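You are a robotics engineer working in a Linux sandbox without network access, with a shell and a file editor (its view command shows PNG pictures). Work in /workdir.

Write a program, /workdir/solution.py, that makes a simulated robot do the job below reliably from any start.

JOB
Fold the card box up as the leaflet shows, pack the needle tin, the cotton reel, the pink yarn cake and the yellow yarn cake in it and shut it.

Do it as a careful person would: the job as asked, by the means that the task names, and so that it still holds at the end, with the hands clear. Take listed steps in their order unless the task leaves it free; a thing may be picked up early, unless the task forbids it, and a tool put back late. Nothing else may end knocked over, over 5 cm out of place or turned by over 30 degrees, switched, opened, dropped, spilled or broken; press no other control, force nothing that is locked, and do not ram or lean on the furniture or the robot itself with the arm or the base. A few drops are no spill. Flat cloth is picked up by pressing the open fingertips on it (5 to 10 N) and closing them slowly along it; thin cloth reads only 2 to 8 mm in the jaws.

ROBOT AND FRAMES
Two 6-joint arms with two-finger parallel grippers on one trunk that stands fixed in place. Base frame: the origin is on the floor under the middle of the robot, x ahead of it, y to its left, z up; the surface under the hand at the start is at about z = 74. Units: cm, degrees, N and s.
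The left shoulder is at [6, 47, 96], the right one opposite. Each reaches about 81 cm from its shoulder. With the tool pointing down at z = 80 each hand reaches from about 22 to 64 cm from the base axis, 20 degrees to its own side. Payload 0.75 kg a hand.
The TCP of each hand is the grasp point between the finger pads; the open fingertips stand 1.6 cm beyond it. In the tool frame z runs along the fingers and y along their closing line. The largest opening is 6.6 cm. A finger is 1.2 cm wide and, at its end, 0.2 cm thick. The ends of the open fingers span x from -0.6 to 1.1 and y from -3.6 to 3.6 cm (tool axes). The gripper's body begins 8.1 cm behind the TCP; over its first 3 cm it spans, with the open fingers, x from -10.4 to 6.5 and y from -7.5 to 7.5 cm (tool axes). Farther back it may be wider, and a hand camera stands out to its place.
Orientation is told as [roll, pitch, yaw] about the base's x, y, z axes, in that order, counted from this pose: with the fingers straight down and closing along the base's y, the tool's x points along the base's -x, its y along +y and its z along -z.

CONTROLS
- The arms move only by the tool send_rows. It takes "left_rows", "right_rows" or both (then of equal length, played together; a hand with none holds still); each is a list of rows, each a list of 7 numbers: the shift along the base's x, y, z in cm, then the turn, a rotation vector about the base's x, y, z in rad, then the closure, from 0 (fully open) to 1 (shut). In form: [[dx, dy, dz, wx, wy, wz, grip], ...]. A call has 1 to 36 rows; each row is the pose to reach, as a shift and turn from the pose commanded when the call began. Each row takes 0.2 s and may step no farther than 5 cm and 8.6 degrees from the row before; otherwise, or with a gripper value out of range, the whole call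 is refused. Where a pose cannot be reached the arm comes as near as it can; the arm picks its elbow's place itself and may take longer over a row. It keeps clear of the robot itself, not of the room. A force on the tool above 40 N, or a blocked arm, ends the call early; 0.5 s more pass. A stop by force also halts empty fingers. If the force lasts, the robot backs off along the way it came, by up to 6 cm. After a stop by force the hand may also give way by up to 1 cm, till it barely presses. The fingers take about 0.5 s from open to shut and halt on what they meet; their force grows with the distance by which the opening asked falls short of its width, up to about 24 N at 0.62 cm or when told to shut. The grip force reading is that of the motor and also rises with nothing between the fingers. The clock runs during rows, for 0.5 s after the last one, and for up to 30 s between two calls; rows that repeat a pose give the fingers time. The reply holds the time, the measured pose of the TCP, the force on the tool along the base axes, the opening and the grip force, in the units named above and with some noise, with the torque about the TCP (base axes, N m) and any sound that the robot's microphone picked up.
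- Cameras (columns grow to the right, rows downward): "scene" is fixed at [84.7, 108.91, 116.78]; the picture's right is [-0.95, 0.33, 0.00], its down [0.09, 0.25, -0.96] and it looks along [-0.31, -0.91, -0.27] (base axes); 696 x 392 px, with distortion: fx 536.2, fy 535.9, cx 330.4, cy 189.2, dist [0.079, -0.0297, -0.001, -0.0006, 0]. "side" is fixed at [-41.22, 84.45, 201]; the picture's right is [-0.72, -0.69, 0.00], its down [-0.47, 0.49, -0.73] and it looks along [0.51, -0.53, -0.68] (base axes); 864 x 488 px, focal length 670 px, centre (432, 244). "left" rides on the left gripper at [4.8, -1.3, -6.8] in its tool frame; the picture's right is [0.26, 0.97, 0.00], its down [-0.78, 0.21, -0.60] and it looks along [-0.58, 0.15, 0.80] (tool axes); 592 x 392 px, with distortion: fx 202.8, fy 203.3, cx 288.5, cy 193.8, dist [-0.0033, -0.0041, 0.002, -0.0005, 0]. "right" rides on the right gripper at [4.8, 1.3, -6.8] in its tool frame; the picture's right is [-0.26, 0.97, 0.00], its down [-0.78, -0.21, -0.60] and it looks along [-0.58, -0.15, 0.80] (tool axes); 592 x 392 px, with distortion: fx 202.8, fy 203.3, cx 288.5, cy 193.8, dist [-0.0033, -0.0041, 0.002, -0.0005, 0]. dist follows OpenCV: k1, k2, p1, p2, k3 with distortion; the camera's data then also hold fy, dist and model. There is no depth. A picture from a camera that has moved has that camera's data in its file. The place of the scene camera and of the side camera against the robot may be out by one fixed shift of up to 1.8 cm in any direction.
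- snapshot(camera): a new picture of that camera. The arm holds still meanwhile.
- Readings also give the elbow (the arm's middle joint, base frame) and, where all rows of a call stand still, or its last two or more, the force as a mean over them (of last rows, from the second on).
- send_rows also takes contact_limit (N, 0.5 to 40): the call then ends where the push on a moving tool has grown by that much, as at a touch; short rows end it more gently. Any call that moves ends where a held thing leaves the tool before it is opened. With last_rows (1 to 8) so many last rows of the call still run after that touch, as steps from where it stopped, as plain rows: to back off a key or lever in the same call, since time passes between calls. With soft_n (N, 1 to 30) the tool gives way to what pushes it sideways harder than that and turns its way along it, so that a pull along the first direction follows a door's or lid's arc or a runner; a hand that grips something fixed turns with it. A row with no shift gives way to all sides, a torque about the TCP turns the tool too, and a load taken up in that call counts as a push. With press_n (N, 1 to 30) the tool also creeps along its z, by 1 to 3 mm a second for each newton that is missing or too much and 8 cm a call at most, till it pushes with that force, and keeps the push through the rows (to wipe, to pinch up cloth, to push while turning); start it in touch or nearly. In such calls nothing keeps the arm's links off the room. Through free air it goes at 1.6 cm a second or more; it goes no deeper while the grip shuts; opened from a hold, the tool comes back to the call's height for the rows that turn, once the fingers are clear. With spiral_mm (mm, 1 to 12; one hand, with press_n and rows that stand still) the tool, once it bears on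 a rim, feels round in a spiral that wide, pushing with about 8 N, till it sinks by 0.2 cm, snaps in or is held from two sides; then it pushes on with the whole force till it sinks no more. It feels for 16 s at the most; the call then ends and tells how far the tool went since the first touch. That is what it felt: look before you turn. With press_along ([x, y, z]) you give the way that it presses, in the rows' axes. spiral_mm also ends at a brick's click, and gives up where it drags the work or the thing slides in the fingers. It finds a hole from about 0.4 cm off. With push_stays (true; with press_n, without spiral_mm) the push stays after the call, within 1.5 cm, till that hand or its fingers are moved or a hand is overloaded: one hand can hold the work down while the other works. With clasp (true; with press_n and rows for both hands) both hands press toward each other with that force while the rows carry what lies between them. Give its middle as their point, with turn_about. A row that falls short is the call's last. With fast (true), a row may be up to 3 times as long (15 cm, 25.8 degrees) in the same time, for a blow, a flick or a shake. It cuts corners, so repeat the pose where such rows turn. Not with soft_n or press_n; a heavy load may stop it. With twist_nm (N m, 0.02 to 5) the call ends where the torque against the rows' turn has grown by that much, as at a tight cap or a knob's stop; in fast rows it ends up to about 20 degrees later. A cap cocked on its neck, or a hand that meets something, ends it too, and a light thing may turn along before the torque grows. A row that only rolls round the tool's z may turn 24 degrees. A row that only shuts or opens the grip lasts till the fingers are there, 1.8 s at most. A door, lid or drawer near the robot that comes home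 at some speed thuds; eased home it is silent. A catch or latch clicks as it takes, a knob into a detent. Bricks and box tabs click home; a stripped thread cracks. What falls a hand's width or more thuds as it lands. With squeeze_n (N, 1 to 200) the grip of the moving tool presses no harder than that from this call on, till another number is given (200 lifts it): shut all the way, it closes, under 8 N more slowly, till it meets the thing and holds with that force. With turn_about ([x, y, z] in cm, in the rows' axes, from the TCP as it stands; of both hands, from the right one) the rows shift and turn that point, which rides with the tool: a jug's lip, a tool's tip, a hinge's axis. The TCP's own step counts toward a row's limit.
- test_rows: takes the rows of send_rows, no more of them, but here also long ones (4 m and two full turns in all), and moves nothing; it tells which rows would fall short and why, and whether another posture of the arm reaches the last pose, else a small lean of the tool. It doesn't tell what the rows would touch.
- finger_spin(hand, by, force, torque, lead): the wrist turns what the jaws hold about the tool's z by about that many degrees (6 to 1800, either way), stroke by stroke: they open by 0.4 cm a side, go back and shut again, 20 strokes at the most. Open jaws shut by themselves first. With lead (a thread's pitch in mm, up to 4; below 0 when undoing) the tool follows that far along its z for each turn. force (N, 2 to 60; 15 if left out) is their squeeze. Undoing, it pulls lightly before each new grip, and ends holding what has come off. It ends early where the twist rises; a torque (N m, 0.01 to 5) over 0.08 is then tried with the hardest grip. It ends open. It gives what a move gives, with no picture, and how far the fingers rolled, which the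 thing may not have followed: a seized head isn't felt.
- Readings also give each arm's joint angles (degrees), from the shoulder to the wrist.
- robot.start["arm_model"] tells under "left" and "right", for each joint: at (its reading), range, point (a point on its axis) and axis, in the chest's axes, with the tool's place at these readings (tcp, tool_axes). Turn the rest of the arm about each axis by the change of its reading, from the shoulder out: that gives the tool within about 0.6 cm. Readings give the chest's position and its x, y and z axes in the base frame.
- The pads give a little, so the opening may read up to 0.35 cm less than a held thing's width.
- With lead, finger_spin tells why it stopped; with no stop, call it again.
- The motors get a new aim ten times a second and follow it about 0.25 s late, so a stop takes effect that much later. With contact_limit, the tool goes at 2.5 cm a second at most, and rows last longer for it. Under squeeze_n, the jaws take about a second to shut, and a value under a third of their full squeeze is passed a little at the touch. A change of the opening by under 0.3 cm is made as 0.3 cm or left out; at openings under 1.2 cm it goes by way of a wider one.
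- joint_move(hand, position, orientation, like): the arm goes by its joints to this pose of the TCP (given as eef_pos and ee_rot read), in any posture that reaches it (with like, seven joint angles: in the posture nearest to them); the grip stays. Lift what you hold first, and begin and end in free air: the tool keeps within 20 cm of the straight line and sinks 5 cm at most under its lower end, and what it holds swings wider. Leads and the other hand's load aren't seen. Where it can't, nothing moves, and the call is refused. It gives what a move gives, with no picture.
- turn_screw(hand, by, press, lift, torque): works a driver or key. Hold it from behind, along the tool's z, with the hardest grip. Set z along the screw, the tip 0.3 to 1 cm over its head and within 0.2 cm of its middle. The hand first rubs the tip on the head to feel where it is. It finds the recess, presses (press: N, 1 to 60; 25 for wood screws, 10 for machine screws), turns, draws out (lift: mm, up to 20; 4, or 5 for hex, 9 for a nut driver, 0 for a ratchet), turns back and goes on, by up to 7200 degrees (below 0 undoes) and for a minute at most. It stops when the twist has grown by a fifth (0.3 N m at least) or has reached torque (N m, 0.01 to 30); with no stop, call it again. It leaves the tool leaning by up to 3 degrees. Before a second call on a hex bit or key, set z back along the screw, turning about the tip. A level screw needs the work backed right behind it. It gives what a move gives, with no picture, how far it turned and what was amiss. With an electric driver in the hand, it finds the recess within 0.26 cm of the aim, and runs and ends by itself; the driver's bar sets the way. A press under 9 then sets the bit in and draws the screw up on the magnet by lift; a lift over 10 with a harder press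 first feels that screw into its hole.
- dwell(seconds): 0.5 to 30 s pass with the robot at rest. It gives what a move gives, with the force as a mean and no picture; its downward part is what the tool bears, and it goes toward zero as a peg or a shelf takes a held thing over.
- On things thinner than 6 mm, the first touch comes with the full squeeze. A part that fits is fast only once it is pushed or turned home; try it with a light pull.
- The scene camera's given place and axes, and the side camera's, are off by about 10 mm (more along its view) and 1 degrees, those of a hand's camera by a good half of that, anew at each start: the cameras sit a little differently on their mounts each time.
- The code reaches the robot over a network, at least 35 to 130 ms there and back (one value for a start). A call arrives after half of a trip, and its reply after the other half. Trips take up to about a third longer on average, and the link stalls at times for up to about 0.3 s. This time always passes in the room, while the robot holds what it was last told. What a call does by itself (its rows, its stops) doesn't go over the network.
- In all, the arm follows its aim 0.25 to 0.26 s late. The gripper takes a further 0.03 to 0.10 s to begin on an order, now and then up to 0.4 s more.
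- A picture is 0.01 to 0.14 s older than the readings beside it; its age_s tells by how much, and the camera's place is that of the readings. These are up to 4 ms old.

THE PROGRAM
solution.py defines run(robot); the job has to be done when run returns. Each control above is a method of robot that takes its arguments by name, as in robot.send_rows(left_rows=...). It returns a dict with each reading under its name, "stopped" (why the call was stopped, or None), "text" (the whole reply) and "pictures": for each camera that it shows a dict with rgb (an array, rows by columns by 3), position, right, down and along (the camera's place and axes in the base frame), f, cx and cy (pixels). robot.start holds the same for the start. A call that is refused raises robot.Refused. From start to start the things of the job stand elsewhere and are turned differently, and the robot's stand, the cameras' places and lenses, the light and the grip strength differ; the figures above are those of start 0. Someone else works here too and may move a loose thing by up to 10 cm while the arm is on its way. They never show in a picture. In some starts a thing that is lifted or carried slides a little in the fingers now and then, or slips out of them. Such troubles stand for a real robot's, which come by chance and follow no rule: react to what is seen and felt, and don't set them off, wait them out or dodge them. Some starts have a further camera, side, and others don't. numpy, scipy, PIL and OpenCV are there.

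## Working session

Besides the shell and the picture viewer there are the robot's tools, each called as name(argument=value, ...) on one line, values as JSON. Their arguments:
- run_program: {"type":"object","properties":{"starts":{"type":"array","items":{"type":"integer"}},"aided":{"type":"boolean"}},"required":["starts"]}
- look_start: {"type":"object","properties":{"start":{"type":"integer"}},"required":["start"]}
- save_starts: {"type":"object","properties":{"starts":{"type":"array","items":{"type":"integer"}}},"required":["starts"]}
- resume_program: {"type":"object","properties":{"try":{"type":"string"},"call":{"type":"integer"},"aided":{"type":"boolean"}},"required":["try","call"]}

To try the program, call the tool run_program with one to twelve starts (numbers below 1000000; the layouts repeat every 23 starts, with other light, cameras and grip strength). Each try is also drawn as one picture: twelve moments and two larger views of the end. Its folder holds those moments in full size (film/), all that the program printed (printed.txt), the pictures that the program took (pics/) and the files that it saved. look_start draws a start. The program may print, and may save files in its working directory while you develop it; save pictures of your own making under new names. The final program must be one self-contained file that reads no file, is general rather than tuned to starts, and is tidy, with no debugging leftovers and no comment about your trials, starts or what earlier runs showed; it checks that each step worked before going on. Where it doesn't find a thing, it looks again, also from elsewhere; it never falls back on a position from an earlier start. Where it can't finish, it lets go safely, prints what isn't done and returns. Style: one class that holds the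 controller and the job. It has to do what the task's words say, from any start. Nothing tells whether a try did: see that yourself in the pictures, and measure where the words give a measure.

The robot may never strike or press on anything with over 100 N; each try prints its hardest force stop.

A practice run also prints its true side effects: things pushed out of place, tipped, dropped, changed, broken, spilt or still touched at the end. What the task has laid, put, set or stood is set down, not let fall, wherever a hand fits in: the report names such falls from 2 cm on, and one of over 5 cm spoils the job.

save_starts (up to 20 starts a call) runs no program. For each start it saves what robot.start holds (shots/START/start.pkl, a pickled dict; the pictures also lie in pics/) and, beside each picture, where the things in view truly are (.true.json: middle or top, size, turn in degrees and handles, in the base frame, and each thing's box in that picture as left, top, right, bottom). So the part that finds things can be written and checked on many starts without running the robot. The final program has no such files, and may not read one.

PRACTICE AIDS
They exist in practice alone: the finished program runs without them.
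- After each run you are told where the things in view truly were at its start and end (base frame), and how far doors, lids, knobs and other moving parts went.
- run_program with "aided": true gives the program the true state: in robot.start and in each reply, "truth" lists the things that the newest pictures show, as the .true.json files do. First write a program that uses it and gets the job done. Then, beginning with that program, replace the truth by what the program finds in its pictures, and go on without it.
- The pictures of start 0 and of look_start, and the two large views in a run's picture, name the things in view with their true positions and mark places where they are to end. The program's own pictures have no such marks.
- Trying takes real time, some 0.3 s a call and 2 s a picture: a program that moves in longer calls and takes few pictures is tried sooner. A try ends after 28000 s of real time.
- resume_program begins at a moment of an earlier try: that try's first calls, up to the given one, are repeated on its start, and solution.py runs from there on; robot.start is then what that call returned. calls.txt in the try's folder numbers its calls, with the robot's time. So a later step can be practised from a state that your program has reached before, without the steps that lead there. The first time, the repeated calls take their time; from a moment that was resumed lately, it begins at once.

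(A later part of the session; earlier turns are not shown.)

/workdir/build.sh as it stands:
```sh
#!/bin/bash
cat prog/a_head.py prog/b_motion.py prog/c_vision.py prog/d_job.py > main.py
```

```bash
cd /workdir && cat prog/c_vision.py
```

```text
    # Pictures.

    def snapshot(self, hand):
        return self.read_picture(hand, self.robot.snapshot(camera=hand)['pictures'][hand])

    def read_picture(self, hand, picture):
        """A picture with its camera, its colours against the table's and what each pixel shows."""
        rgb = picture['rgb'].astype(np.float32)
        view = SimpleNamespace(hand=hand, joints=self.joints(hand), dist=vec(*picture['dist']),
                               focal=vec(picture['f'], picture['fy']),
                               centre=vec(picture['cx'], picture['cy']),
                               sharp=cv2.GaussianBlur(rgb, (0, 0), 0.6))
        self.place_camera(view, self.offsets[hand], self.mounts[hand])
        logs = np.log(cv2.GaussianBlur(rgb, (0, 0), 1.0) + 4)
        on_table = self.rectified(view, logs, np.arange(30, 57), np.arange(-55, 56)).reshape(-1, 3)
        on_table = on_table[on_table[:, 2] > 0]
        if len(on_table) < 100:
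            on_table = logs.reshape(-1, 3)
        bright = on_table[on_table[:, 2] > np.percentile(on_table[:, 2], 97) - 0.25]
        tints, unclipped = bright - bright[:, 2:], bright.max(axis=1) < np.log(250)
        if unclipped.mean() > 0.1:
            self.tints[hand] = np.median(tints[unclipped], axis=0)
        logs -= np.median(bright[:, 2]) + self.tints.get(hand, np.median(tints, axis=0))
        view.redness, view.yellowness = logs[..., 0] - logs[..., 1], logs[..., 1] - logs[..., 2]
        view.light = logs.mean(axis=2)
        warmth = view.redness + view.yellowness + 0.14 * view.light
        card = (warmth > 0.19) & (view.light > -2.2)
        table = (warmth < 0.15) & (view.light > -0.75) & (np.abs(view.redness) < 0.15)
        view.kinds = (card * INSIDE + table * OUTSIDE).astype(np.float32)
        edge = [(self.table_edge, y, self.origin[2]) for y in range(-70, 71, 2)]
        far = [(90, y, self.origin[2]) for y in range(70, -71, -2)]
        view.kinds *= self.filled(view, [np.array(edge + far)])
        return view

    @staticmethod
    def mount(hand, error):
        """The hand camera's place and axes in the tool frame."""
        k = HANDS[hand]
        along = unit(vec(-0.577, 0.153 * k, 0.802))
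        right = unit(np.cross(vec(-0.776, 0.205 * k, -0.597), along))
        axes = np.column_stack([right, np.cross(along, right), along])
        return vec(4.76, -1.27 * k, -6.75) + error[:3], rot(*error[3:]) @ axes

    def place_camera(self, view, offsets, mount_error):
        tcp, tool = self.arm(view.hand, view.joints + offsets)[:2]
        place, axes = self.mount(view.hand, mount_error)
        view.place, view.axes = tcp + tool @ place, tool @ axes

    @staticmethod
    def lens(view, points):
        """The pixels of points in the camera's own frame."""
        flat = points[..., :2] / np.maximum(points[..., 2:], 1e-2)
        x, y = flat[..., 0], flat[..., 1]
        r = np.minimum(x * x + y * y, 4.0)
        k1, k2, p1, p2, k3 = view.dist
        gain = 1 + r * (k1 + r * (k2 + r * k3)) + 2 * np.clip(p1 * y + p2 * x, -0.1, 0.1)
        return (flat * gain[..., None] + r[..., None] * vec(p2, p1)) * view.focal + view.centre

    def pixels(self, view, points):
        return self.lens(view, (points - view.place) @ view.axes)

    def rectified(self, view, image, xs, ys):
        """An image as it lies on the table, with x down the rows and y along them."""
        grid = np.stack(np.meshgrid(xs, ys, [self.origin[2]], indexing='ij'), axis=-1)[:, :, 0]
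        pixels = np.clip(self.pixels(view, grid), -9, 9999).astype(np.float32)
        return cv2.remap(image, pixels, None, cv2.INTER_NEAREST)

    def filled(self, view, polygons):
        mask = np.zeros(view.light.shape, np.uint8)
        for polygon in polygons:
            pixels = np.clip(self.pixels(view, polygon), -2e4, 2e4)
            cv2.fillPoly(mask, [np.round(pixels * 16).astype(np.int32)], 1, shift=4)
        return mask

    @staticmethod
    def sampled(image, pixels, order=0):
        return map_coordinates(image, [pixels[..., 1], pixels[..., 0]], order=order)

    def find_edges(self, image, kinds, pixels, normals, reach):
        """The strongest step from a dark inside to a bright outside along each normal."""
        steps = np.arange(-reach - 3, reach + 3.1, 0.5)
        line = pixels[:, None] + steps[:, None] * normals[:, None]
        values, kind = self.sampled(image, line, 1), self.sampled(kinds, line)
        rise = values[:, 8:-4] - values[:, 4:-8]
        usable = rise * (kind[:, :-12] == INSIDE) * (kind[:, 12:] == OUTSIDE)
        best = np.clip(usable.argmax(axis=1), 1, rise.shape[1] - 2)
        rows = np.arange(len(best))
        before, peak, after = (rise[rows, best + i] for i in (-1, 0, 1))
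        fine = np.clip((before - after) / np.minimum(2 * (before - 2 * peak + after), -1e-6), -1, 1)
        return pixels + (steps[best + 6] + fine / 2)[:, None] * normals, usable[rows, best] > 15

    # The box in pictures.

    @staticmethod
    def shape(angles):
        """Each panel's rim, the rim's direction and the inner face's normal in the box frame."""
        parts = {None: SimpleNamespace(turn=np.eye(3), shift=vec(0, 0, HALF_CARD))}
        for name, flat in PANELS.items():
            parent, fold = parts[flat.parent], rot(*angles[name] * flat.axis)
            turn = parent.turn @ fold
            shift = parent.shift + parent.turn @ (flat.crease - fold @ flat.crease)
            parts[name] = SimpleNamespace(turn=turn, shift=shift, rim=flat.rim @ turn.T + shift,
                                          along=flat.along @ turn.T,
                                          face=np.tile(turn[:, 2], (len(flat.rim), 1)))
        del parts[None]
        return parts

    def box_mask(self, view, angles, origin, axes):
        return self.filled(view, [origin + (part.rim + s * HALF_CARD * part.face) @ axes.T
                                  for part in self.shape(angles).values() for s in (1, -1)])

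    def silhouette(self, view, angles, origin, axes, panels):
        """The rim points that border the box's image: which, on what face, and their normals."""
        parts = self.shape(angles)
        rim, along, face = (np.vstack([getattr(parts[name], field) for name in panels])
                            for field in ('rim', 'along', 'face'))
        outward, sight = np.cross(along, face), (view.place - origin) @ axes - rim
        depth = -HALF_CARD * np.sign((sight * outward).sum(1) * (sight * face).sum(1))[:, None]
        edge = rim + depth * face
        here, ahead, outside = (self.pixels(view, origin + (edge + shift) @ axes.T)
                                for shift in (0, 0.05 * along, 0.1 * outward + depth * face))
        normals = unit(ahead - here)[:, ::-1] * vec(1, -1)
        normals *= np.sign(((outside - here) * normals).sum(1))[:, None]
        free = 1 - self.box_mask(view, angles, origin, axes)
        chosen = self.sampled(free, here + 2.5 * normals) * self.sampled(free, here + 6 * normals)
        chosen = np.flatnonzero(chosen)
        return chosen, depth[chosen], normals[chosen]

    def fit_box(self, view, expected, panels, hinges=(), reach=12, floating=False):
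        """Match the edges of some panels: by the box's place, some hinges and, if the camera's
        pose is in doubt, the box's height and tilt."""
        doubt = 1.0 if floating else 1e-3
        spread = np.r_[3, 3, 3 * doubt, 6 * doubt, 6 * doubt, 8, np.full(len(hinges), 10.0)]

        def state(x):
            folds = {name: expected[name] + more for name, more in zip(hinges, x[6:])}
            return {**expected, **folds}, self.origin + x[:3], rot(*x[3:6]) @ self.axes

        def points(x):
            parts = self.shape(state(x)[0])
            rim = np.vstack([parts[name].rim for name in panels])[chosen]
            return rim + depth * np.vstack([parts[name].face for name in panels])[chosen]

        def pixels(x):
            _, origin, axes = state(x)
            return self.pixels(view, origin + points(x) @ axes.T)

        def misfit(x):
            return ((pixels(x) - found) * normals).sum(1)

        x = np.zeros(len(spread))
        for span in (span for span in (30, 20, 12, 8, 5, 3, 3) if span <= reach):
            chosen, depth, normals = self.silhouette(view, *state(x), panels)
            found, seen = self.find_edges(view.sharp[..., 2], view.kinds, pixels(x), normals, span)
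            x, sigma = robust_step(misfit, x, spread, span / 5, 0.2 * seen)
        good = seen & (np.abs(misfit(x)) < 1.5)
        inner, outer = (self.sampled(view.kinds, pixels(x) + k * normals) for k in (-3, 3))
        angles, origin, axes = state(x)
        return SimpleNamespace(angles=angles, origin=origin, axes=axes, sigma=sigma, view=view,
                               share=good.sum() / max((good | (inner * outer != 0)).sum(), 20),
                               points=points(x)[good], found=found[good], normals=normals[good])

    def cover(self, view, angles, origin, axes):
        """How well the box covers the card in a picture, less a little for unexpected folds."""
        change = sum(abs(angles[name] - self.angles[name]) for name in PANELS)
        return (view.kinds * self.box_mask(view, angles, origin, axes)).sum() - 2 * change

    def search_box(self, views, turns, radius):
        """Move and turn the box frame to where the box's outline best fits pictures."""
        xs, ys = np.arange(-20, 110), np.arange(-85, 86)
        ground = np.clip(sum(self.rectified(view, view.kinds, xs, ys) for view in views), -1, 1)
        eye = (views[0].place - self.origin) @ self.axes
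        outlines = [eye[:2] + (part.rim[:, :2] - eye[:2]) * eye[2] / (eye[2] - part.rim[:, 2:])
                    for part in self.shape(self.angles).values()]
        far = np.hypot(*np.meshgrid(xs[45:-45] - self.origin[0], ys[45:-45] - self.origin[1],
                                    indexing='ij')) > radius
        best = (-np.inf,)
        for turn in turns:
            axes = rot(z=turn) @ self.axes
            body = np.zeros((91, 91), np.uint8)
            for outline in outlines:
                corners = (outline @ axes[:2, :2].T + 45)[:, ::-1]
                cv2.fillPoly(body, [np.round(corners * 16).astype(np.int32)], 1, shift=4)
            ring = cv2.dilate(body, np.ones((7, 7))) - body
            pattern = (body / body.sum() - ring / ring.sum()).astype(np.float32)
            scores = cv2.matchTemplate(ground, pattern, cv2.TM_CCORR) - 9 * far
            i, j = np.unravel_index(scores.argmax(), scores.shape)
            if scores[i, j] > best[0]:
                best = scores[i, j], vec(xs[i + 45], ys[j + 45], self.origin[2]), axes
        _, self.origin, self.axes = best

    def look(self, hand, x, y, hinges=(), panels=tuple(PANELS), guesses=()):
        """Find the box anew from above a place on it, and how far some hinges are folded."""
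        def carried(name):
            return name is not None and (name in hinges or carried(PANELS[name].parent))

        steady = [name for name in panels if not carried(name)]
        guesses = guesses or [{name: angle} for name in hinges for angle in range(0, 111, 5)]
        home = 1 if hand == self.back else -1
        for part, higher, camera in ((1, 0, 90), (1, 0, 90), (0, 5, 135), (0, 8, 180), (0, 4, 90)):
            tip = vec(part * x, y, max(17, self.clear_height()) + higher)
            self.travel(hand, Way(tip, lean(0, 0, camera * home), OPEN), hold=2)
            view = self.snapshot(hand)
            before = self.origin
            if self.match_box(view, steady, panels, hinges, guesses):
                if np.linalg.norm(self.origin - before) < 3:
                    return view
            else:
                known = self.origin, self.axes
                self.search_box([view], range(-45, 46, 3), 14)
                if not self.match_box(view, steady, panels, hinges, guesses):
                    self.origin, self.axes = known
        raise RuntimeError('the box is not to be seen')

    def match_box(self, view, steady, panels, hinges, guesses):
        """Fit the box from the folds expected and from the guess that suits the picture best."""
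        known = self.origin, self.axes
        if hinges and steady:
            fit = self.fit_box(view, self.angles, steady)
            if fit.share > 0.7:
                self.origin, self.axes = fit.origin, fit.axes
        guess = max(({**self.angles, **guess} for guess in [{}, *guesses]),
                    key=lambda angles: self.cover(view, angles, self.origin, self.axes))
        fits = [self.fit_box(view, angles, panels, hinges)
                for angles in [guess] + [self.angles] * (guess != self.angles)]
        fit = max(fits, key=lambda fit: self.cover(view, fit.angles, fit.origin, fit.axes))
        if fit.share < 0.65 or fit.sigma[:2].max() > 0.3 or fit.sigma[5] > 1:
            self.origin, self.axes = known
            return False
        self.origin, self.axes, self.angles = fit.origin, fit.axes, fit.angles
        return True

    # Calibration.

    def fit_fingers(self, view):
        """Match the open fingers' edges, which tie the camera to the fingertips."""
        points, along = [], []
        for s in (1, -1):
            for start, direction, sense, span in (
                    (vec(0.84, 3.585 * s, 1.63), vec(0.204, 0.426 * s, -1), -s, (0.3, 3, 14)),
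                    (vec(0, 3.3 * s, 1.63), vec(-1, 0, 0), s, (-0.3, 0.3, 6)),
                    (vec(-0.12, 3.3 * s, 1.63), vec(-0.36, 0.099 * s, -1), s, (0.3, 5, 20))):
                points += [start + t * direction for t in np.linspace(*span)]
                along += [sense * direction] * span[2]
        points, along = np.array(points), np.array(along)

        def pixels(error, shift=0):
            place, axes = self.mount(view.hand, error)
            return self.lens(view, (points + shift - place) @ axes)

        def misfit(error):
            return ((pixels(error) - found) * normals).sum(1)[seen]

        red = view.sharp[..., 0]
        kinds = np.where(red < 100, INSIDE, OUTSIDE)
        error = np.zeros(6)
        for reach in (30, 20, 12, 8, 5, 3, 3):
            normals = unit(pixels(error, 0.02 * along) - pixels(error))[:, ::-1] * vec(-1, 1)
            found, seen = self.find_edges(red, kinds, pixels(error), normals, reach)
            error, _ = robust_step(misfit, error, MOUNT_SPREAD, reach / 5, 0.5)
        return error, misfit

    def calibrate(self, fits, fingers):
        """Find the joints' offsets, the cameras' mounts and the blank's place from all pictures."""
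        def split(x):
            return (dict(zip(HANDS, x[:12].reshape(2, 6))), dict(zip(HANDS, x[12:24].reshape(2, 6))),
                    self.origin + x[24:27], rot(z=x[27]) @ self.axes)

        def misfit(x):
            offsets, mounts, origin, axes = split(x)
            errors = [fingers[hand](mounts[hand]) for hand in HANDS]
            for fit in fits:
                self.place_camera(fit.view, offsets[fit.view.hand], mounts[fit.view.hand])
                pixels = self.pixels(fit.view, origin + fit.points @ axes.T)
                errors.append(((pixels - fit.found) * fit.normals).sum(1))
            return np.concatenate(errors)

        weight = np.concatenate([np.full(len(fingers[hand](np.zeros(6))), 1.0) for hand in HANDS]
                                + [np.full(len(fit.points), 0.1) for fit in fits])
        spread = np.r_[OFFSET_SPREAD, OFFSET_SPREAD, MOUNT_SPREAD, MOUNT_SPREAD, 5, 5, 0.2, 10]
        x = np.r_[(*self.offsets.values(), *self.mounts.values(), np.zeros(4))]
        for scale in (8, 4, 2, 1, 1):
            x, _ = robust_step(misfit, x, spread, scale, weight)
        error = np.median(np.abs(misfit(x)))
        self.offsets, self.mounts, self.origin, self.axes = split(x)
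        return error

    # The things in pictures.

    @staticmethod
    def coloured(view, name, margin=0.0):
        thing = THINGS[name]
        return ((view.redness > thing.redness[0]) & (view.redness < thing.redness[1])
                & (view.yellowness > thing.yellowness[0] + margin)
                & (view.yellowness < thing.yellowness[1]) & (view.light > -1.7)).astype(np.uint8)

    def shows_in_box(self, view, name):
        """Whether a thing's top is seen over the box's floor; the reel is told by its hole."""
        steps = np.arange(-6.6, 6.7, 0.2)
        spots = np.array([(x, y, THINGS[name].height + 2 * HALF_CARD) for x in steps for y in steps])
        radius = 0.8 if name == 'needle tin' else 1.2
        middle, ring = (self.pixels(view, self.origin + points @ self.axes.T)
                        for points in (spots, spots[:, None] + radius * COMPASS))
        share = self.sampled(self.coloured(view, name), ring).mean(1)
        if name == 'cotton reel':
            hole = self.sampled(view.light, ring).min(1) - self.sampled(view.light, middle)
            return ((share > 0.5) & (hole > 0.25)).any()
        return share.max() > 0.75

    def find_thing(self, view, name):
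        """The places where a thing's colour and outline fit: (x, y, turn) and the misfit.  After a
        slip the tin may stand on its long edge."""
        found = []
        for margin in (0.0, 0.11) if name == 'cotton reel' else (0.0,):
            coloured = self.coloured(view, name, margin)
            mask = cv2.morphologyEx(coloured, cv2.MORPH_OPEN, np.ones((3, 3)))
            mask = cv2.dilate(mask, cv2.getStructuringElement(cv2.MORPH_CROSS, (3, 3)))
            for contour in cv2.findContours(mask, cv2.RETR_EXTERNAL, cv2.CHAIN_APPROX_NONE)[0]:
                hull = cv2.convexHull(contour)
                inside = cv2.fillConvexPoly(np.zeros_like(mask), hull, 1) > 0
                if 60 < inside.sum() < 2e4 and coloured[inside].mean() > 0.55:
                    for roll in (0, 90) if name == 'needle tin' else (0,):
                        found += self.fit_thing(view, name, hull[:, 0].astype(float), roll)
        return sorted(found, key=lambda sighting: sighting[1])

    def fit_thing(self, view, name, hull, roll):
        """Match how far a blob and the thing's image extend in each direction."""
        thing = THINGS[name]
        tall = thing.width if roll else thing.height
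        top = self.origin[2] + tall
        camera = np.array([[view.focal[0], 0, view.centre[0]], [0, view.focal[1], view.centre[1]],
                           [0, 0, 1]])
        rays = cv2.undistortPoints(hull[:, None], camera, view.dist)[:, 0]
        rays = np.column_stack([rays, np.ones(len(rays))]) @ view.axes.T
        if rays[:, 2].max() > -0.3:
            return []
        blob = view.place[:2] + rays[:, :2] * (top - view.place[2]) / rays[:, 2:]
        compass = COMPASS[:, :2]
        extent, farthest = (blob @ compass.T).max(0), hull[(blob @ compass.T).argmax(0)]
        beyond = farthest + 3 * unit(farthest - hull.mean(0))
        unhidden = ((view.light > -1.15) | (np.abs(view.redness) > 0.25)).astype(np.uint8)
        clear = self.sampled(cv2.erode(unhidden, np.ones((3, 3))), beyond) > 0
        rim = COMPASS * thing.width / 2
        if thing.length > thing.width:
            rim = rim * 0.2 + np.sign(COMPASS) * vec(thing.length - 0.6, thing.width - 0.6, 0) / 2
        faces = np.array([rim + vec(0, 0, s * thing.height / 2) for s in (1, -1)]) @ rot(x=roll).T

        def misfit(x):
            middle = vec(*start[:2] + x[:2], top - tall / 2)
            sight = middle + faces @ rot(z=start[2] + x[2]).T - view.place
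            shadow = view.place[:2] + sight[..., :2] * (top - view.place[2]) / sight[..., 2:]
            reach = (shadow @ compass.T).max(1)
            least = reach[0] if name == 'cotton reel' else reach.max(0)
            return (extent + x[3] - np.clip(extent + x[3], least, reach.max(0)))[clear]

        if clear.sum() < (20 if name == 'cotton reel' else 14):
            return []
        centre, (length, width), turn = cv2.minAreaRect(blob.astype(np.float32))
        start = vec(*centre, turn if length > width else turn + 90)
        x = np.zeros(4)
        for scale in (1, 0.5, 0.3, 0.2):
            x, _ = robust_step(misfit, x, vec(5, 5, 30, 0.03), scale)
        place = start + x[:3]
        distance = np.linalg.norm(vec(*place[:2], top) - view.place)
        error = np.sqrt(np.mean(misfit(x) ** 2)) / (0.15 + 0.004 * distance)
        if name == 'cotton reel':
            rings = vec(*place[:2], top) + np.array([1.2 * COMPASS, 0.3 * COMPASS])
            wood, dark = self.sampled(view.light, self.pixels(view, rings))
            error += dark.min() > wood.min() - 0.05
        on_table = 12 < place[0] < 85 and abs(place[1]) < 68
        return [(place, error + distance / 100 + roll / 300)] if error < 1 and on_table else []
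```

```bash
cd /workdir && sed -n 1,400p prog/d_job.py
```

```text
    # Getting ready.

    def until(self, done, act, tries=4):
        """Act and check till a step has worked; after a mishap, back off and begin with a look."""
        for attempt in range(tries + 1):
            try:
                if done():
                    return
                if attempt < tries:
                    act(attempt)
            except (RuntimeError, self.robot.Refused):
                self.back_off()
        raise RuntimeError('it did not work in several tries')

    def post(self, hand, place, leaning):
        """A way in the box frame from one in the base frame that is given for the left hand."""
        k = HANDS[hand]
        tool = lean(k * leaning[0], leaning[1], k * leaning[2])
        return Way(self.in_box_frame((place[0], k * place[1])) + vec(0, 0, place[2]),
                   self.axes.T @ tool * vec(1, self.mirror, 1), OPEN)

    def survey(self):
        """Look round with both hands, find the blank and calibrate the arms on it."""
        views = [self.read_picture(hand, self.robot.start['pictures'][hand]) for hand in HANDS]
        for hand in HANDS:
            self.travel(hand, self.post(hand, *SURVEY[-1]))
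        for posts in (SURVEY, SEARCH, SURVEY):
            for hand in HANDS:
                for post in posts:
                    self.travel(hand, self.post(hand, *post), hold=2)
                    views.append(self.snapshot(hand))
                self.travel(hand, self.post(hand, *SURVEY[-1]))
            if self.find_blank(views):
                self.surveyed = views
                return
            views = []
        raise RuntimeError('the blank is not to be seen')

    def fit_blank(self, views, reach):
        fits = [self.fit_box(view, self.angles, PANELS, (), reach, floating=True) for view in views]
        return [fit for fit in fits if fit.share > 0.8 and len(fit.points) > 25]

    def find_blank(self, views):
        fingers = {}
        for hand in HANDS:
            trials = [self.fit_fingers(view) for view in views if view.hand == hand][-3:]
            self.mounts[hand], fingers[hand] = max(
                trials, key=lambda trial: (np.abs(trial[1](trial[0])) < 1).sum())
        for view in views:
            self.place_camera(view, self.offsets[view.hand], self.mounts[view.hand])
        guesses = []
        for mirror in (1, -1):
            self.origin, self.axes = vec(42, 0, TABLE_HEIGHT), np.diag(vec(1, mirror, 1))
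            self.search_box(views, range(-90, 91, 3), 35)
            guesses.append((sum(fit.share ** 4 for fit in self.fit_blank(views, 30)),
                            mirror, self.origin, self.axes))
        _, self.mirror, self.origin, self.axes = max(guesses)
        self.front, self.back = ('right', 'left')[::self.mirror]
        for reach in (30, 12, 5):
            fits = self.fit_blank(views, reach)
            error = self.calibrate(fits, fingers)
            for view in views:
                self.place_camera(view, self.offsets[view.hand], self.mounts[view.hand])
        self.find_table_edge(views)
        counts = [sum(fit.view.hand == hand for fit in fits) for hand in HANDS]
        return error < 1 and min(counts) >= 3

    def find_table_edge(self, views):
        """Find the line from which on all pictures agree in showing the table's top."""
        xs, ys = np.arange(15, 38, 0.5), np.arange(-50, 51)
        seen, table = np.zeros(len(xs)), np.zeros(len(xs))
        for view in views:
            blank = cv2.dilate(self.box_mask(view, self.angles, self.origin, self.axes),
                               np.ones((9, 9)))
            lit = (view.light > -0.9) * (1 - blank)
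            seen += self.rectified(view, lit, xs, ys).sum(1)
            table += self.rectified(view, lit * (view.kinds == OUTSIDE), xs, ys).sum(1)
        self.table_edge = xs[np.argmax(table > 0.88 * seen)]

    def find_things(self):
        for name in THINGS:
            sightings = [sighting for view in self.surveyed
                         for sighting in self.find_thing(view, name)]
            if sightings:
                self.places[name] = min(sightings, key=lambda sighting: sighting[1])[0]
            else:
                self.search_thing(name)

    def search_thing(self, name):
        """Look for a thing from place after place, first on the side where it was last seen."""
        last = self.places.get(name, np.zeros(3))[1]
        for hand in sorted(HANDS, key=lambda hand: -HANDS[hand] * last):
            for other in HANDS:
                self.stand_by(other)
            for post in SEARCH:
                self.travel(hand, self.post(hand, *post), hold=2)
                sightings = self.find_thing(self.snapshot(hand), name)
                if sightings:
                    self.places[name] = sightings[0][0]
                    self.stand_by(hand)
                    return
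        raise RuntimeError(f'the {name} is not to be seen')

    def in_the_way(self, name, place):
        """Whether a thing there is in the work area or in the blank's way to it."""
        radius = THINGS[name].length / 2
        spot = place[:2] * vec(1, self.mirror)
        if np.linalg.norm(spot - np.clip(spot, *WORK_AREA)) < radius:
            return True
        shift, turn = self.way_to(FOLDING_Y, near=True)
        rim = np.vstack([flat.rim for flat in PANELS.values()])
        swept = np.vstack([rim @ rot(z=part * turn).T + part * shift
                           for part in np.linspace(0.2, 1, 9)])
        return np.linalg.norm(swept - self.in_box_frame(place), axis=1).min() < radius + 2.5

    def parking_place(self, name):
        """The nearest bare spot of table that is out of the way."""
        here = self.places[name]
        others = [place[:2] for other, place in self.places.items() if other != name]
        spots = [vec(x, np.sign(here[1]) * y) for x in range(30, 55, 2) for y in range(34, 53, 2)]
        for spot in sorted(spots, key=lambda spot: np.linalg.norm(spot - here[:2])):
            if (spot[0] > self.table_edge + 6 and not self.in_the_way(name, spot * vec(1, 0.95))
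                    and all(np.linalg.norm(spot - other) > 11 for other in others)):
                return spot
        raise RuntimeError(f'there is no room to put the {name} aside')

    def clear_work_area(self):
        def blocking():
            return [name for name, place in self.places.items() if self.in_the_way(name, place)]

        def put_aside(_):
            name = blocking()[0]
            hand = self.sight_thing(name)
            if name in blocking():
                spot = self.parking_place(name)
                self.pick_up(hand, name)
                self.carry(hand, name, self.in_box_frame(spot), 4.5)
        self.until(lambda: not blocking(), put_aside, 10)
        for hand in HANDS:
            self.stand_by(hand)

    # Moving the box.

    def way_to(self, y, near):
        """The shift and the turn, in the box frame, that put the box square at its work place:
        near the robot to reach its far panels, else with room and table round its near ones."""
        x = NEAR_X if near else max(FAR_X, self.table_edge + 11)
        return self.in_box_frame((x, self.mirror * y)), heading(self.axes[0])

    def bring_box(self, y, look, near=False):
        for _ in range(8):
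            shift, turn = self.way_to(y, near)
            if (np.abs(self.axes @ shift)[:2] < (0.9, 1.8)).all() and abs(turn) < 4:
                return
            slide = self.pull_tray if self.angles['inner wall'] > 45 else self.drag_blank
            slide(shift, turn)
            self.origin, self.axes = self.origin + self.axes @ shift, self.axes @ rot(z=turn)
            for hand in HANDS:
                self.stand_by(hand)
            look()
        raise RuntimeError('the box does not slide into place')

    def drag_blank(self, shift, turn):
        """Slide the blank under the fingertips of both hands, which outrun it a little.

        It turns much more readily while it slides, so a short way gets a detour.
        """
        detour = vec(0, -np.clip(abs(turn) - np.linalg.norm(shift), 0, 4), 0)
        ways = {}
        for hand, y in ((self.back, 18), (self.front, -4)):
            self.press(hand, 0, y, lean(90 * np.sign(y), 25, 90 * np.sign(y)), 0, 8)
            path = [1.15 * part * shift + (1 - abs(2 * part - 1)) * detour
                    + rot(z=1.3 * part * turn) @ vec(0, y, 0.45) for part in np.linspace(0, 1, 7)]
            ways[hand] = [Way(tip, push=1.3 * unit(tip - before) + vec(0, 0, -8))
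                          for before, tip in zip(path, path[1:])]
            ways[hand] += [Way(push=vec(0, 0, -8)), Way(push=NO_PUSH)]
        self.move(ways, step=1)
        self.move({hand: [Way(self.aim(hand).tip + vec(0, 0, 8))] for hand in HANDS})

    def grip_tray(self):
        self.travel(self.front, Way(TRAY_GRIP + vec(0, 0, 5), lean(0, 0, 180), 3.3))
        self.go(self.front, Way(TRAY_GRIP), Way(opening=0), hold=3)
        if not 0.5 < self.gap(self.front) < 1.3:
            raise RuntimeError('the front wall is not between the fingers')

    def pull_tray(self, shift, turn):
        self.stand_by(self.back, 38)
        self.grip_tray()
        self.go(self.front, Way(shift + rot(z=turn) @ TRAY_GRIP, lean(0, 0, 180 + turn)), step=1.2,
                hold=2)
        self.go(self.front, Way(opening=2.6), hold=2)

    # Folding.

    def fold_flank(self, name, hand, y, crease, width, roll, opening, most, seconds):
        """Fold a side or a wing while the other hand holds the card down.

        The outer fingertip lifts the panel's edge by friction, then bends the panel far past
        upright, since the crease springs back by two fifths.
        """
        s = name[1]
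        home, holder = (1, self.front) if hand == self.back else (-1, self.back)

        def at(out, up, push=(0, 0), roll=roll, tilt=0, gap=opening, aside=0):
            outer = vec(s * (crease + out), y + home * aside, up + 0.48 * sind(tilt))
            return Way(outer - vec(s * cosd(roll), 0, -sind(roll)) * gap / 2,
                       rot(y=s * roll) @ lean(90 * home, tilt, 90 * home), gap,
                       vec(-s * push[0], 0, push[1]))

        def bending(angle, force=1):
            force *= 2.5 + max(angle - 120, 0) / 30
            out, up = rot(z=angle)[:2, :2] @ vec(width - 1.25, -HALF_CARD) + vec(0, HALF_CARD)
            return at(out, up, force * vec(sind(angle), cosd(angle)), 0, 30, 2.5, 1.5)

        def go(ways, brace=0, **pace):
            held = [Way(push=vec(s * brace, 0, -20))] * len(ways)
            self.move({hand: ways, holder: held}, **pace)

        def lift(rest, force, angles):
            edge, below = width * cosd(rest), max(width * sind(rest) - 0.15, 0)
            go([at(edge + 0.7, 0.9), at(edge + 0.6, 0.3), at(edge + 0.55, 0, (0, -2))], step=1.5,
               hold=2)
            go([at(edge - 0.22, 0, (3, -2)), at(edge - 0.22, 0.15, (force, 0))], 0.6 * force,
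               step=0.3, hold=3)
            go([at(width * cosd(a) - 0.22, width * sind(a) - below, (force, 0)) for a in angles],
               0.6 * force, step=0.33, hold=2)

        rest = max(self.angles[name], 0)
        out = width + 0.7 if rest < 40 else width * cosd(rest - 20) + 1
        self.travel(hand, at(out, 9, gap=opening if rest < 40 else OPEN))
        if not self.push[holder].any():
            self.press(holder, -s * 4.3, y + 1.5, lean(90, 38, 90), 0, 20)
        if rest < 7:
            lift(0, 6.5, (10, 32))
            go([at(width + 0.9, 3)], step=1.5)
            rest = 12
        if rest < 40:
            lift(rest, 4.5, np.linspace(rest, 52, 4)[1:])
            if rest < 22 and s * (self.aim(hand).tip - self.tip(hand))[0] > 1.7:
                go([at(width + 1.5, 5)], step=1.5)
                return
        else:
            go([at(out, 2.5, gap=OPEN)])
        go([at(width * (0.9 * cosd(a) + 0.1 * (cosd(a) - sind(a) + part)) + HALF_CARD * sind(a),
               width * part, (force, 0), 0, tilt, gap)
            for a, part, force, tilt, gap in ((55, 0.62, 4, 13, 0.75 * opening),
                                              (72, 0.66, 3, 30, 2.5))], step=0.6)
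        go([bending(a) for a in np.linspace(90, most, 5)], step=0.6, hold=2)
        told = most
        for _ in range(5):
            tip = self.tip(hand)
            reached = heading((s * tip[0] - crease + 1.25, tip[2] - 0.38)) + 1
            if reached > most - 2.5:
                break
            told = min(told + most - reached, most + 30)
            go([bending(told)], step=0.3, hold=2)
        self.wait(seconds)
        go([bending(a, 0) for a in np.linspace(most - 10, 100, 3)]
           + [at(1.6, up, (0, 0), 0, 30, 2.5) for up in (width - 1, 8)], step=1.2)
        self.angles[name] = min(0.59 * reached, 96.5)

    def fold_side(self, s):
        """Bend a side till it stays upright: if it leans out, its ears jam under the wall's top."""
        name = 'side', s
        panels = [part for part in PANELS if part[0] not in ('front ear', 'back ear')]
        look = partial(self.look, self.front, 4 * s, -13, [name], panels)

        def done():
            self.stand_by(self.back)
            look()
            return self.angles[name] > 87.5

        def act(_):
            self.bring_box(FOLDING_Y, look, near=s > 0)
            most, seconds = next(bend for below, *bend in SIDE_BENDS if self.angles[name] < below)
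            self.fold_flank(name, self.front, -6.5 if s > 0 else -2, 8.15, 5.32, 3.5, OPEN, most,
                            seconds)
        self.until(done, act, 8)

    def fold_ear(self, name):
        """Take an ear between the fingers and swing it in, far past square."""
        s = name[1]
        k, hand, holder = (1, self.back, self.front) if name[0] == 'back ear' else (
            -1, self.front, self.back)
        look = partial(self.look, hand, 3 * s, 13 * k, [name],
                       [part for part in PANELS if part == name or part[0] != name[0]],
                       [{name: angle} for angle in range(-50, 111, 5)])

        def at(angle, height=3.2, opening=0.0):
            wall = 8.15 + (height - HALF_CARD) * cosd(self.angles['side', s])
            return Way(vec(s * (wall - 4.5 * sind(angle)), k * (8.31 + 4.5 * cosd(angle)), height),
                       lean(0, 0, k * s * (90 + max(angle, -8))), opening)

        def done():
            look()
            return self.angles[name] > 80

        def act(attempt):
            if not self.push[holder].any():
                self.bring_box(FOLDING_Y, look)
                self.press(holder, 0, -11.5 * k, lean(-90 * k, 38, -90 * k), OPEN, 20)
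            rest, most = self.angles[name], 156 + 3 * attempt
            start = max(rest, -8)
            self.travel(hand, at(rest, 7.5, 5.5))
            self.go(hand, at(rest, 3.2, 5.5), at(start, 3.2, 1.5), at(start), step=1.5, hold=2)
            if not 0.08 < self.gap(hand) < 0.5:
                raise RuntimeError('the ear is not between the fingers')
            self.go(hand, *map(at, np.linspace(start, most, 26)), hold=20)
            self.go(hand, *map(at, np.linspace(most, 90, 11)), at(90, 3.2, 2.4), at(90, 3.2, 2.4),
                    at(90, 7.5, 2.4), step=1.5)
            self.angles[name] = 90.0
        self.until(done, act)

    def fold_ears(self):
        """The ears start out splayed, the more so the farther their side was bent."""
        ends = {'front ear': self.back, 'back ear': self.front}
        for end in ends:
            for s in (-1, 1):
                self.angles[end, s] = -3.3 * max(self.angles['side', s] - 83, 0)
        for end, idle in ends.items():
            self.stand_by(idle)
            for s in (-1, 1):
                self.fold_ear((end, s))

    def at_front(self, out, up, roll=3.5, opening=OPEN, push=(0, 0), finger=1):
        """The front hand's outer (1) or inner (-1) fingertip, from the front wall's crease."""
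        middle = vec(0, -8.66 - out, up) + finger * vec(0, cosd(roll), sind(roll)) * opening / 2
        return Way(middle, rot(x=roll) @ lean(0, 0, 180), opening, vec(0, *push))

    def work_front(self, ways, brace=0, **pace):
        held = [Way(push=vec(0, -brace, -25))] * len(ways)
        self.move({self.front: ways, self.back: held}, **pace)

    def hold_floor(self, look):
        if not self.push[self.back].any():
            self.bring_box(FOLDING_Y, look)
            self.press(self.back, 0, 7, lean(90, 38, 90), 0, 25)

    def raise_front_wall(self):
        """Lift the front strip's edge by friction, roll the fingertip under it and raise it."""
        at, go = self.at_front, self.work_front
        look = partial(self.look, self.front, 0, -15, ['front wall'])

        def done():
            look()
            return self.angles['front wall'] > 33

        def act(attempt):
            self.hold_floor(look)
            force = 3.5 + 0.7 * attempt
            self.travel(self.front, at(11.7, 8))
            go([at(11.7, 1), at(11.7, 0.3), at(11.7, 0.3)], step=2)
            go([at(11.7, 0, push=(0, -4))], step=1, hold=1)
            go([at(10.9, 0, push=(force, -4)), at(10.8, 1.2, 12, push=(force, 0))], 3, step=0.33)
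            go([at(10.2, 2.8, 35, push=(2.5, 0.5))], 3, step=0.4)
            go([at(9.7 * cosd(a) + HALF_CARD * sind(a), HALF_CARD + 9.7 * sind(a), roll,
                   push=1.5 * vec(sind(a), cosd(a)))
                for a, roll in ((25, 50), (45, 45), (65, 35), (90, 30))], step=0.7, hold=3)
            go([at(5, 8.3, 30), at(9, 6, 30), at(15.5, 5, 30)])
            self.angles['front wall'] = 42.0
        self.stand_by(self.back)
        self.until(done, act)

    def lock_front_wall(self):
        """Roll the inner wall over the ears and press its tabs into the floor's slots."""
        at, go = self.at_front, self.work_front

        def on_inner_wall(angle):
            top = min(0.85 * angle, 90)
            return (vec(0, 5.46) + 0.66 * vec(-sind(top), cosd(top))
                    + rot(z=angle)[:2, :2] @ vec(HALF_CARD, 3.4))

        def astride(angle, outer, force, shift=(0, 0)):
            span = on_inner_wall(angle) - vec(0.1, outer)
            return at(*(on_inner_wall(angle) + shift), heading((-span[0], span[1])),
                      np.hypot(*span), (0, -force), -1)

        def bend_inner_wall():
            low = min(self.angles['front wall'] - 7, 60)
            self.travel(self.front, at(15.5, 3, 30))
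            go([at(9.5 * cosd(low) + 0.4, 9.5 * sind(low), 30, 4.8, finger=-1)]
               + [at(9.3 * cosd(a) + 0.4, 9.3 * sind(a), 30, 4.8, 1.5 * vec(sind(a), cosd(a)), -1)
                  for a in np.linspace(low, 90, 4)[1:]], step=0.9)
            go([at(*(on_inner_wall(a) + vec(0.2, 0)), 30, 4.8, 2 * vec(cosd(a), -sind(a)), -1)
                for a in (20, 40, 60, 75)], step=0.6)

        def done():
            self.look(self.front, 0, -9, ['front wall'])
            return self.angles['front wall'] > 78 and 'click' in self.sounds

        def act(attempt):
            self.hold_floor(lambda: self.look(self.front, 0, -9))
            if self.angles['inner wall']:
                self.travel(self.front, astride(90, 3.2, 0, (8, 0.6)))
                go([astride(90, 3.2, 0, (0, 0.6))], step=0.8)
            else:
                bend_inner_wall()
            self.angles.update(TRAY_FOLDS)
            for stage in ((90, 3.2, 3), (105, 2.8, 5), (120, 2.5, 5), (135, 2.2, 4), (150, 2.0, 3),
                          (165, 1.8, 2)):
```

```bash
cd /workdir && sed -n 400,900p prog/d_job.py
```

```text
                          (165, 1.8, 2)):
                go([astride(*stage)], step=0.4)
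            go([at(-2.7, 0.9, 0, 2.9, (0, -2), -1)], step=0.4)
            go([at(-1.5, 0.9, 0, 1.7, (0, -2), -1), at(-0.33, 0.9, 0, 0, (0, -2))], step=0.3, hold=4)
            go([at(-0.33, 0.9, 0, 0, (0, -2))], hold=8, squeeze_n=5 + attempt)
            go([at(-0.33, 0.4, 0, 0, (0, -14 - 2 * attempt))], step=0.2, hold=3)
            go([at(-0.33, 0.5, 0, 1.1, (0, -2), 0)], hold=4, squeeze_n=200)
            go([at(-0.33, 0.9, 0, 3, finger=0), at(-0.33, 7, 0, 3, finger=0)])
            if 'click' in self.sounds:
                go([Way(vec(0, -7.85, 8), lean(0, 0, 270), OPEN), Way(vec(0, -7.85, 5.9))], hold=2)
                go([Way(vec(0, -7.85, 5.7), push=vec(0, 0, -20))], hold=4)
                go([Way(vec(0, -7.85, 9), push=NO_PUSH)])
        self.sounds = ''
        self.until(done, act)
        self.angles.update(TRAY_FOLDS)
        self.stand_by(self.back)

    @staticmethod
    def on_lid(wall, lid, along, off):
        """A point along the lid from its crease and off its middle plane, toward the inside."""
        crease = vec(0, 8.66, HALF_CARD) + rot(x=wall) @ vec(0, 5.28, 0)
        return crease + rot(x=wall + lid) @ vec(0, along, off)

    def look_at_tray(self):
        return self.look(self.front, 0, -8, ['back wall'])

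    def fold_back_wall(self):
        """Tip the tray back till the lid's end stays off the table, then raise the lid from below."""
        crease = vec(0, 8.66, 0)

        def tipped(angle):
            return Way(crease + rot(x=-angle) @ (TRAY_GRIP - crease),
                       rot(x=-angle) @ lean(0, 0, 180))

        def raised(*steps):
            return [Way(self.on_lid(angle, 0, along, -0.3)) for angle, along in steps]

        def done():
            self.stand_by(self.front)
            self.look(self.back, 0, 24, ['back wall'])
            return self.angles['back wall'] > 17

        def act(attempt):
            self.stand_by(self.back)
            self.look_at_tray()
            self.bring_box(LID_Y, self.look_at_tray, near=True)
            self.travel(self.back, Way(vec(0, 38, 16), lean(90, 50, 90), 0))
            self.grip_tray()
            most = 46 + 3 * attempt
            self.go(self.front, *map(tipped, np.linspace(0, most, 5)), step=1.5, hold=15)
            self.go(self.front, *map(tipped, np.linspace(most, 0, 5)), Way(push=vec(0, 0, -3)),
                    step=1.5, hold=3)
            self.go(self.back, Way(vec(0, 37, 0.9)), Way(vec(0, 29, 0.9)), step=1.5)
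            self.go(self.back, *raised((10, 15), (20, 15), (35, 14.8), (50, 14.5), (65, 14),
                                       (80, 13.5), (88, 13.5)), step=1.2, hold=10)
            self.go(self.back, *raised((80, 13.8), (65, 13.8), (50, 13.8), (35, 13.8)),
                    Way(vec(0, 34, 8)), Way(vec(0, 38, 18)), step=1.5)
            self.go(self.front, Way(opening=2.6, push=NO_PUSH), hold=2)
            self.angles['back wall'] = 25.0
        self.until(done, act)

    def fold_on_lid(self, name, s, along, least, fold):
        """Fold a wing or the flap while the front hand holds the lid flat on the table."""
        def arc(*angles):
            return [Way(self.on_lid(angle, 0, along, 0.3) - vec(4 * s, 0, 0)) for angle in angles]

        def look_at_lid():
            self.stand_by(self.front)
            self.look(self.back, 0, 24, ['back wall'])

        def done():
            nonlocal rest
            if not self.push[self.front].any():
                look_at_lid()
                self.bring_box(LID_Y, look_at_lid, near=s > 0)
                self.stand_by(self.back, 38)
                rest = self.angles['back wall']
                self.travel(self.front, arc(50)[0]._replace(tool=lean(270, 38, 270), opening=0))
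                self.go(self.front, *arc(35, 25, 15, 5, 0), Way(push=vec(0, 0, -20)), step=1.5)
                self.angles['back wall'] = 0.0
            self.look(self.back, 4 * s, 30, [name], LID_PANELS)
            return self.angles[name] > least

        rest = self.angles['back wall']
        self.until(done, fold, 7)
        self.stand_by(self.back, 38)
        self.go(self.front, Way(push=NO_PUSH), *arc(5, 15, 25, 35, 50), step=1.5)
        self.angles['back wall'] = rest

    def fold_wing(self, s):
        name = 'wing', s

        def fold(attempt):
            more = 4 * attempt if self.angles[name] > 70 else 0
            self.fold_flank(name, self.back, 24.5, 7.7, 4.52, 10, 4.5, 158 + more, 7)
        self.fold_on_lid(name, s, 9.56, 88, fold)

    def fold_flap(self):
        """Fold the flap not quite square, so that it will bear on the front wall from inside."""
        width = 4.58

        def at(out, up, roll=3.5, opening=OPEN, push=(0, 0)):
            middle = vec(0, 30.25 + out, up) + vec(0, -cosd(roll), sind(roll)) * opening / 2
            return Way(middle, rot(x=-roll) @ lean(0, 0, 180), opening, vec(0, -push[0], push[1]))

        def bending(angle, roll=30, opening=5, force=3.5):
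            out, up = rot(z=angle)[:2, :2] @ vec(width - 1.3, -HALF_CARD) + vec(0, HALF_CARD)
            return at(out, up, roll, opening, force * vec(sind(angle), cosd(angle)))

        def go(ways, brace=0, **pace):
            held = [Way(push=vec(0, brace, -25))] * len(ways)
            self.move({self.back: ways, self.front: held}, **pace)

        def fold(attempt):
            force = 4 + 0.8 * attempt
            outside = [at(width + 0.6, 1), at(width + 0.6, 0.3), at(width + 0.6, 0, push=(0, -4))]
            touch = at(width - 0.22, 0, push=(force, -4))
            self.travel(self.back, at(width + 0.6, 9))
            go(outside, step=1.5, hold=1)
            go([touch] + [at(width * cosd(a) - 0.22, width * sind(a), push=(force, 0))
                          for a in (10, 20, 30)], 3, step=0.33, hold=3)
            go([at(width + 1.2, 3)] + outside, step=1.5, hold=1)
            go([touch, at(width - 0.3, 0.6, 12, push=(force, 0)),
                at(width - 0.7, 1.2, 35, push=(3.5, 1))], 3, step=0.25)
            go([at(width - 1.7, 1.9, 45, push=(3, 1.5))], 3, step=0.25)
            go([bending(60, 40, OPEN), bending(90, 30, OPEN), bending(118)], step=0.5, hold=2)
            self.wait(3)
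            go([bending(90, force=0), bending(60, force=0), at(4, width - 1.5, 30, 5),
                at(7, 7, 30, 5)], step=1.2)
            self.angles['flap'] = 73.0
        self.fold_on_lid('flap', 0, 3.6, 52, fold)

    # Packing.

    def grasp(self, hand, name):
        """The way at which the hand can take a thing with least risk of touching anything else."""
        thing, place = THINGS[name], self.places[name]
        target = vec(*place[:2], self.origin[2] + 0.9)
        inward = heading(SHOULDER[hand] - target)
        cameras = (place[2], place[2] + 180) if thing.length > thing.width else (
            inward + np.arange(0, 360, 15))
        body = np.array([(x, y, z) for x, half, z in ((-11.8, 3, -11), (6, 3, -8.5), (0, 7.6, -8.5))
                         for y in (half, -half)])
        others = [other[:2] for key, other in self.places.items() if key != name]
        choices = []
        for camera in cameras:
            for tilt in (0, 10, 20, 30, 40, 48, -10, -20):
                tool = lean(inward, tilt, camera)
                wrist = target - tool @ (FINGERTIP + vec(0, 0, WRIST_TO_TCP)) - SHOULDER[hand]
                roll = abs(wrapped(camera - inward))
                if np.linalg.norm(wrist) > WRIST_REACH - 0.5 or roll > 160:
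                    continue
                points = target + body @ tool.T
                leaflet = np.minimum(points[:, 0] - 55, 32 - np.abs(points[:, 1])).max()
                fingers = [target[:2] + s * 4.2 * tool[:2, 1] for s in (1, -1)]
                room = min([np.linalg.norm(f - other) for f in fingers for other in others] + [6])
                cost = (abs(tilt) / 10 + 20 * abs(tool[2, 1]) + roll / 90 + max(leaflet, 0) - 2 * room
                        + max(np.abs(points[:, 1]).max() - 60, 0) + max(20 - points[:, 0].min(), 0))
                choices.append((cost, Way(self.in_box_frame(place) + vec(0, 0, 0.9),
                                          self.axes.T @ tool * vec(1, self.mirror, 1), OPEN)))
        for _, way in sorted(choices, key=lambda choice: choice[0])[:25]:
            if self.within_reach(hand, way):
                return way
        raise RuntimeError(f'the {name} is out of reach')

    def within_reach(self, hand, way):
        rows = []
        final = self.joints_for(hand, way.tip, way.tool)
        above = self.joints_for(hand, way.tip + vec(0, 0, 10), way.tool)
        for joints in ((self.goal[hand] + above) / 2, above, final):
            load = self.deflection(hand, joints, NO_PUSH)
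            rows.append(self.as_row(hand, *self.arm(hand, joints + load / 2)[:2], 0.0))
        return 'fall short' not in self.robot.test_rows(**{hand + '_rows': rows})['text']

    def sight_thing(self, name):
        """Bring the nearer hand over a thing, ready to take it, and make sure of its place: from
        there or, if it doesn't show from there, by a search."""
        confirmed = False
        for _ in range(6):
            expected = self.places[name]
            hand, other = ('left', 'right') if expected[1] > 0 else ('right', 'left')
            if abs((self.origin + self.axes @ self.aim(other).tip)[1] - expected[1]) < 35:
                self.stand_by(other)
            way = self.grasp(hand, name)
            self.travel(hand, way._replace(tip=way.tip - 9 * way.tool[:, 2]), hold=2)
            sightings = self.find_thing(self.snapshot(hand), name)
            if sightings:
                self.places[name] = sightings[0][0]
            elif confirmed:
                return hand
            else:
                self.search_thing(name)
            confirmed = np.linalg.norm((self.places[name] - expected)[:2]) < 1.5
            if confirmed and sightings:
                return hand
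        raise RuntimeError(f'the {name} does not stay in view')

    def holds(self, hand, name):
        return any(abs(self.gap(hand) - grip) < 0.55 for grip in THINGS[name].grips)

    def pick_up(self, hand, name):
        way = self.grasp(hand, name)
        self.go(hand, *[way._replace(tip=way.tip - back * way.tool[:, 2]) for back in (9, 3)], hold=1)
        self.go(hand, way._replace(tip=2 * way.tip - self.tip(hand) - 3 * way.tool[:, 2]), step=1.5)
        self.go(hand, Way(opening=0), hold=6, squeeze_n=8)
        if not self.holds(hand, name):
            raise RuntimeError(f'the {name} is not between the fingers')

    def carry(self, hand, name, goal, height, tool=None):
        """Carry the held thing at a height, set it down and let go of it."""
        start, goal = self.aim(hand).tip, goal + vec(0, 0, 0.9)
        self.carrying = True
        try:
            self.go(hand, Way(vec(*start[:2], height)), Way(vec(*goal[:2], height), tool))
            self.go(hand, Way(goal + vec(0, 0, 2)), Way(goal), step=1.5, hold=2)
        finally:
            self.carrying = False
            self.places[name][:2] = (self.origin + self.axes @ self.tip(hand))[:2]
        if not self.holds(hand, name):
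            raise RuntimeError(f'the {name} has slipped')
        self.go(hand, Way(opening=min(self.gap(hand) + 1.4, OPEN)), hold=3, squeeze_n=200)
        self.go(hand, Way(goal + vec(0, 0, 8)))

    def pack(self, name):
        """A thing is in if it was held till it stood on the box's floor, or if it's seen there."""
        def done():
            self.stand_by(self.back)
            view = self.look_at_tray()
            away = np.abs(self.in_box_frame(self.places[name])).max()
            return (set_down and away < 6) or (away < 22 and self.shows_in_box(view, name))

        def act(_):
            nonlocal set_down
            set_down = False
            if len(self.places) == len(THINGS):
                self.bring_box(PACKING_Y, self.look_at_tray)
            hand = self.sight_thing(name)
            x, y = THINGS[name].slot
            self.stand_by(self.front if hand == self.back else self.back)
            self.pick_up(hand, name)
            self.carry(hand, name, vec(x, self.mirror * y + 0.15, 2 * HALF_CARD),
                       self.clear_height() + 1 if hand == self.back else 9, lean(0, 0, 180))
            set_down = True

        set_down = False
        self.until(done, act, 6)
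        del self.places[name]

    # Shutting.

    def shut_lid(self):
        """Raise the back wall, fold the lid over it and tuck the flap in behind the front wall."""
        def behind(tip, tilt, opening):
            return Way(tip + vec(0, cosd(tilt), -sind(tilt)) * opening / 2, lean(90, tilt, 180),
                       opening)

        def astride(lid, height=4.6, y=8.75):
            wall = vec(0, y, height)
            top = min((self.on_lid(90, lid, along, -HALF_CARD) for along in np.arange(3, 8, 0.02)),
                      key=lambda point: abs(np.linalg.norm(point - wall) - 6.5))
            return Way((wall + top) / 2, lean(90, heading((y - top[1], top[2] - height)), 180), 6.5)

        def on_flap(lid, flap, along):
            return Way(self.on_lid(90, lid, 16.31, 0) + rot(x=90 + lid + flap) @ vec(0, along, -0.45))

        def look():
            self.stand_by(self.back)
            self.look(self.front, 0, -12, ['back wall', 'lid'], guesses=LID_STATES)

        def done():
            look()
            return self.angles['back wall'] + self.angles['lid'] > 171

        def tuck():
            front, back = self.front, self.back
            self.bring_box(PACKING_Y, look)
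            self.travel(back, behind(vec(0, 33, 4), 50, 0) if self.angles['lid'] < 25
                        else astride(48, 4.6, 9.7)._replace(tip=vec(0, 22, 7)))
            self.travel(front, Way(vec(0, -12, 6), lean(270, 55, 270), 4))
            self.go(front, Way(vec(0, -8.95, 3.5)), step=1.5)
            if self.angles['lid'] < 25:
                self.go(back, *[behind(self.on_lid(a, 0, 13.5, -0.3), 50, 0)
                                for a in np.linspace(self.angles['back wall'] - 10, 90, 7)], step=1.2)
                self.go(back, *[behind(self.on_lid(90, lid, along, -0.2), tilt, opening)
                                for lid, along, tilt, opening
                                in ((15, 12, 50, 0), (28, 9, 50, 3), (38, 6.5, 48, 6.5))], step=0.8)
            self.angles.update(LID_STATES[1])
            self.go(back, astride(48, 4.6, 9.7), astride(58, 4.5, 9.5), astride(64), astride(69),
                    step=0.8, hold=2)
            self.go(front, Way(vec(0, -13, 4.5)), Way(vec(0, -13, 11)), on_flap(69, 35, 3), step=1.2)
            self.go(front, *[on_flap(69, flap, 3) for flap in (55, 75, 95, 114)], step=0.5, hold=2)
            self.move({front: [on_flap(78, 110, 2.3)], back: [astride(78, 4.4)]}, step=0.25, hold=2)
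            self.go(front, Way(vec(0, -10, 7)), Way(vec(0, -14, 10)), step=1)

        def act(_):
            leaving = astride(91.5, 4.2).tip + vec(0, 2, 3)
            if self.angles['back wall'] + self.angles['lid'] < 155:
                tuck()
            else:
                self.travel(self.back, astride(84, 4.3)._replace(tip=leaving))
                self.travel(self.front, Way(vec(0, -14, 10), lean(270, 55, 270), 4))
            self.go(self.back, astride(84, 4.3), astride(90, 4.3), astride(91.5, 4.2), step=0.25)
            self.angles.update(LID_STATES[2])
            self.go(self.front, Way(vec(0, -6, 9), lean(270, 30, 270)))
            self.go(self.front, Way(vec(0, -6, 5.5)), Way(push=vec(0, 0, -6)), step=0.5)
            self.wait(15)
            self.go(self.back, Way(leaving - vec(0, 1.3, 2.7)), Way(leaving), step=0.5)
            self.go(self.front, Way(vec(0, -6, 8), push=NO_PUSH), step=0.5)
        self.until(done, act, 6)
        self.stand_by(self.front)

    # The job.

    def steps(self):
        return [('find the blank', self.survey),
                ('find the things', self.find_things),
                ('clear the work area', self.clear_work_area),
                ('fold up the far side', partial(self.fold_side, 1)),
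                ('fold up the near side', partial(self.fold_side, -1)),
                ('fold in the ears', self.fold_ears),
                ('raise the front wall', self.raise_front_wall),
                ('lock the front wall', self.lock_front_wall),
                ('fold the back wall', self.fold_back_wall),
                ('fold the far wing', partial(self.fold_wing, 1)),
                ('fold the near wing', partial(self.fold_wing, -1)),
                ('fold the flap', self.fold_flap),
                *[(f'pack the {name}', partial(self.pack, name)) for name in THINGS],
                ('shut the lid', self.shut_lid)]

    def run(self):
        steps = self.steps()
        for index, (_, step) in enumerate(steps):
            try:
                step()
            except (RuntimeError, self.robot.Refused) as trouble:
                self.back_off()
                print(f'Not done, as {trouble}:', ', '.join(name for name, _ in steps[index:]))
                return
        print('The box is folded, packed and shut.')


def run(robot):
    BoxPacker(robot).run()
```

```bash
cd /workdir && ./build.sh && cp main.py solution.py && python3 -c "import ast;ast.parse(open('solution.py').read())" && md5sum solution.py
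```

```text
10e0f5194955bf0287078d0250ae551a  solution.py
```

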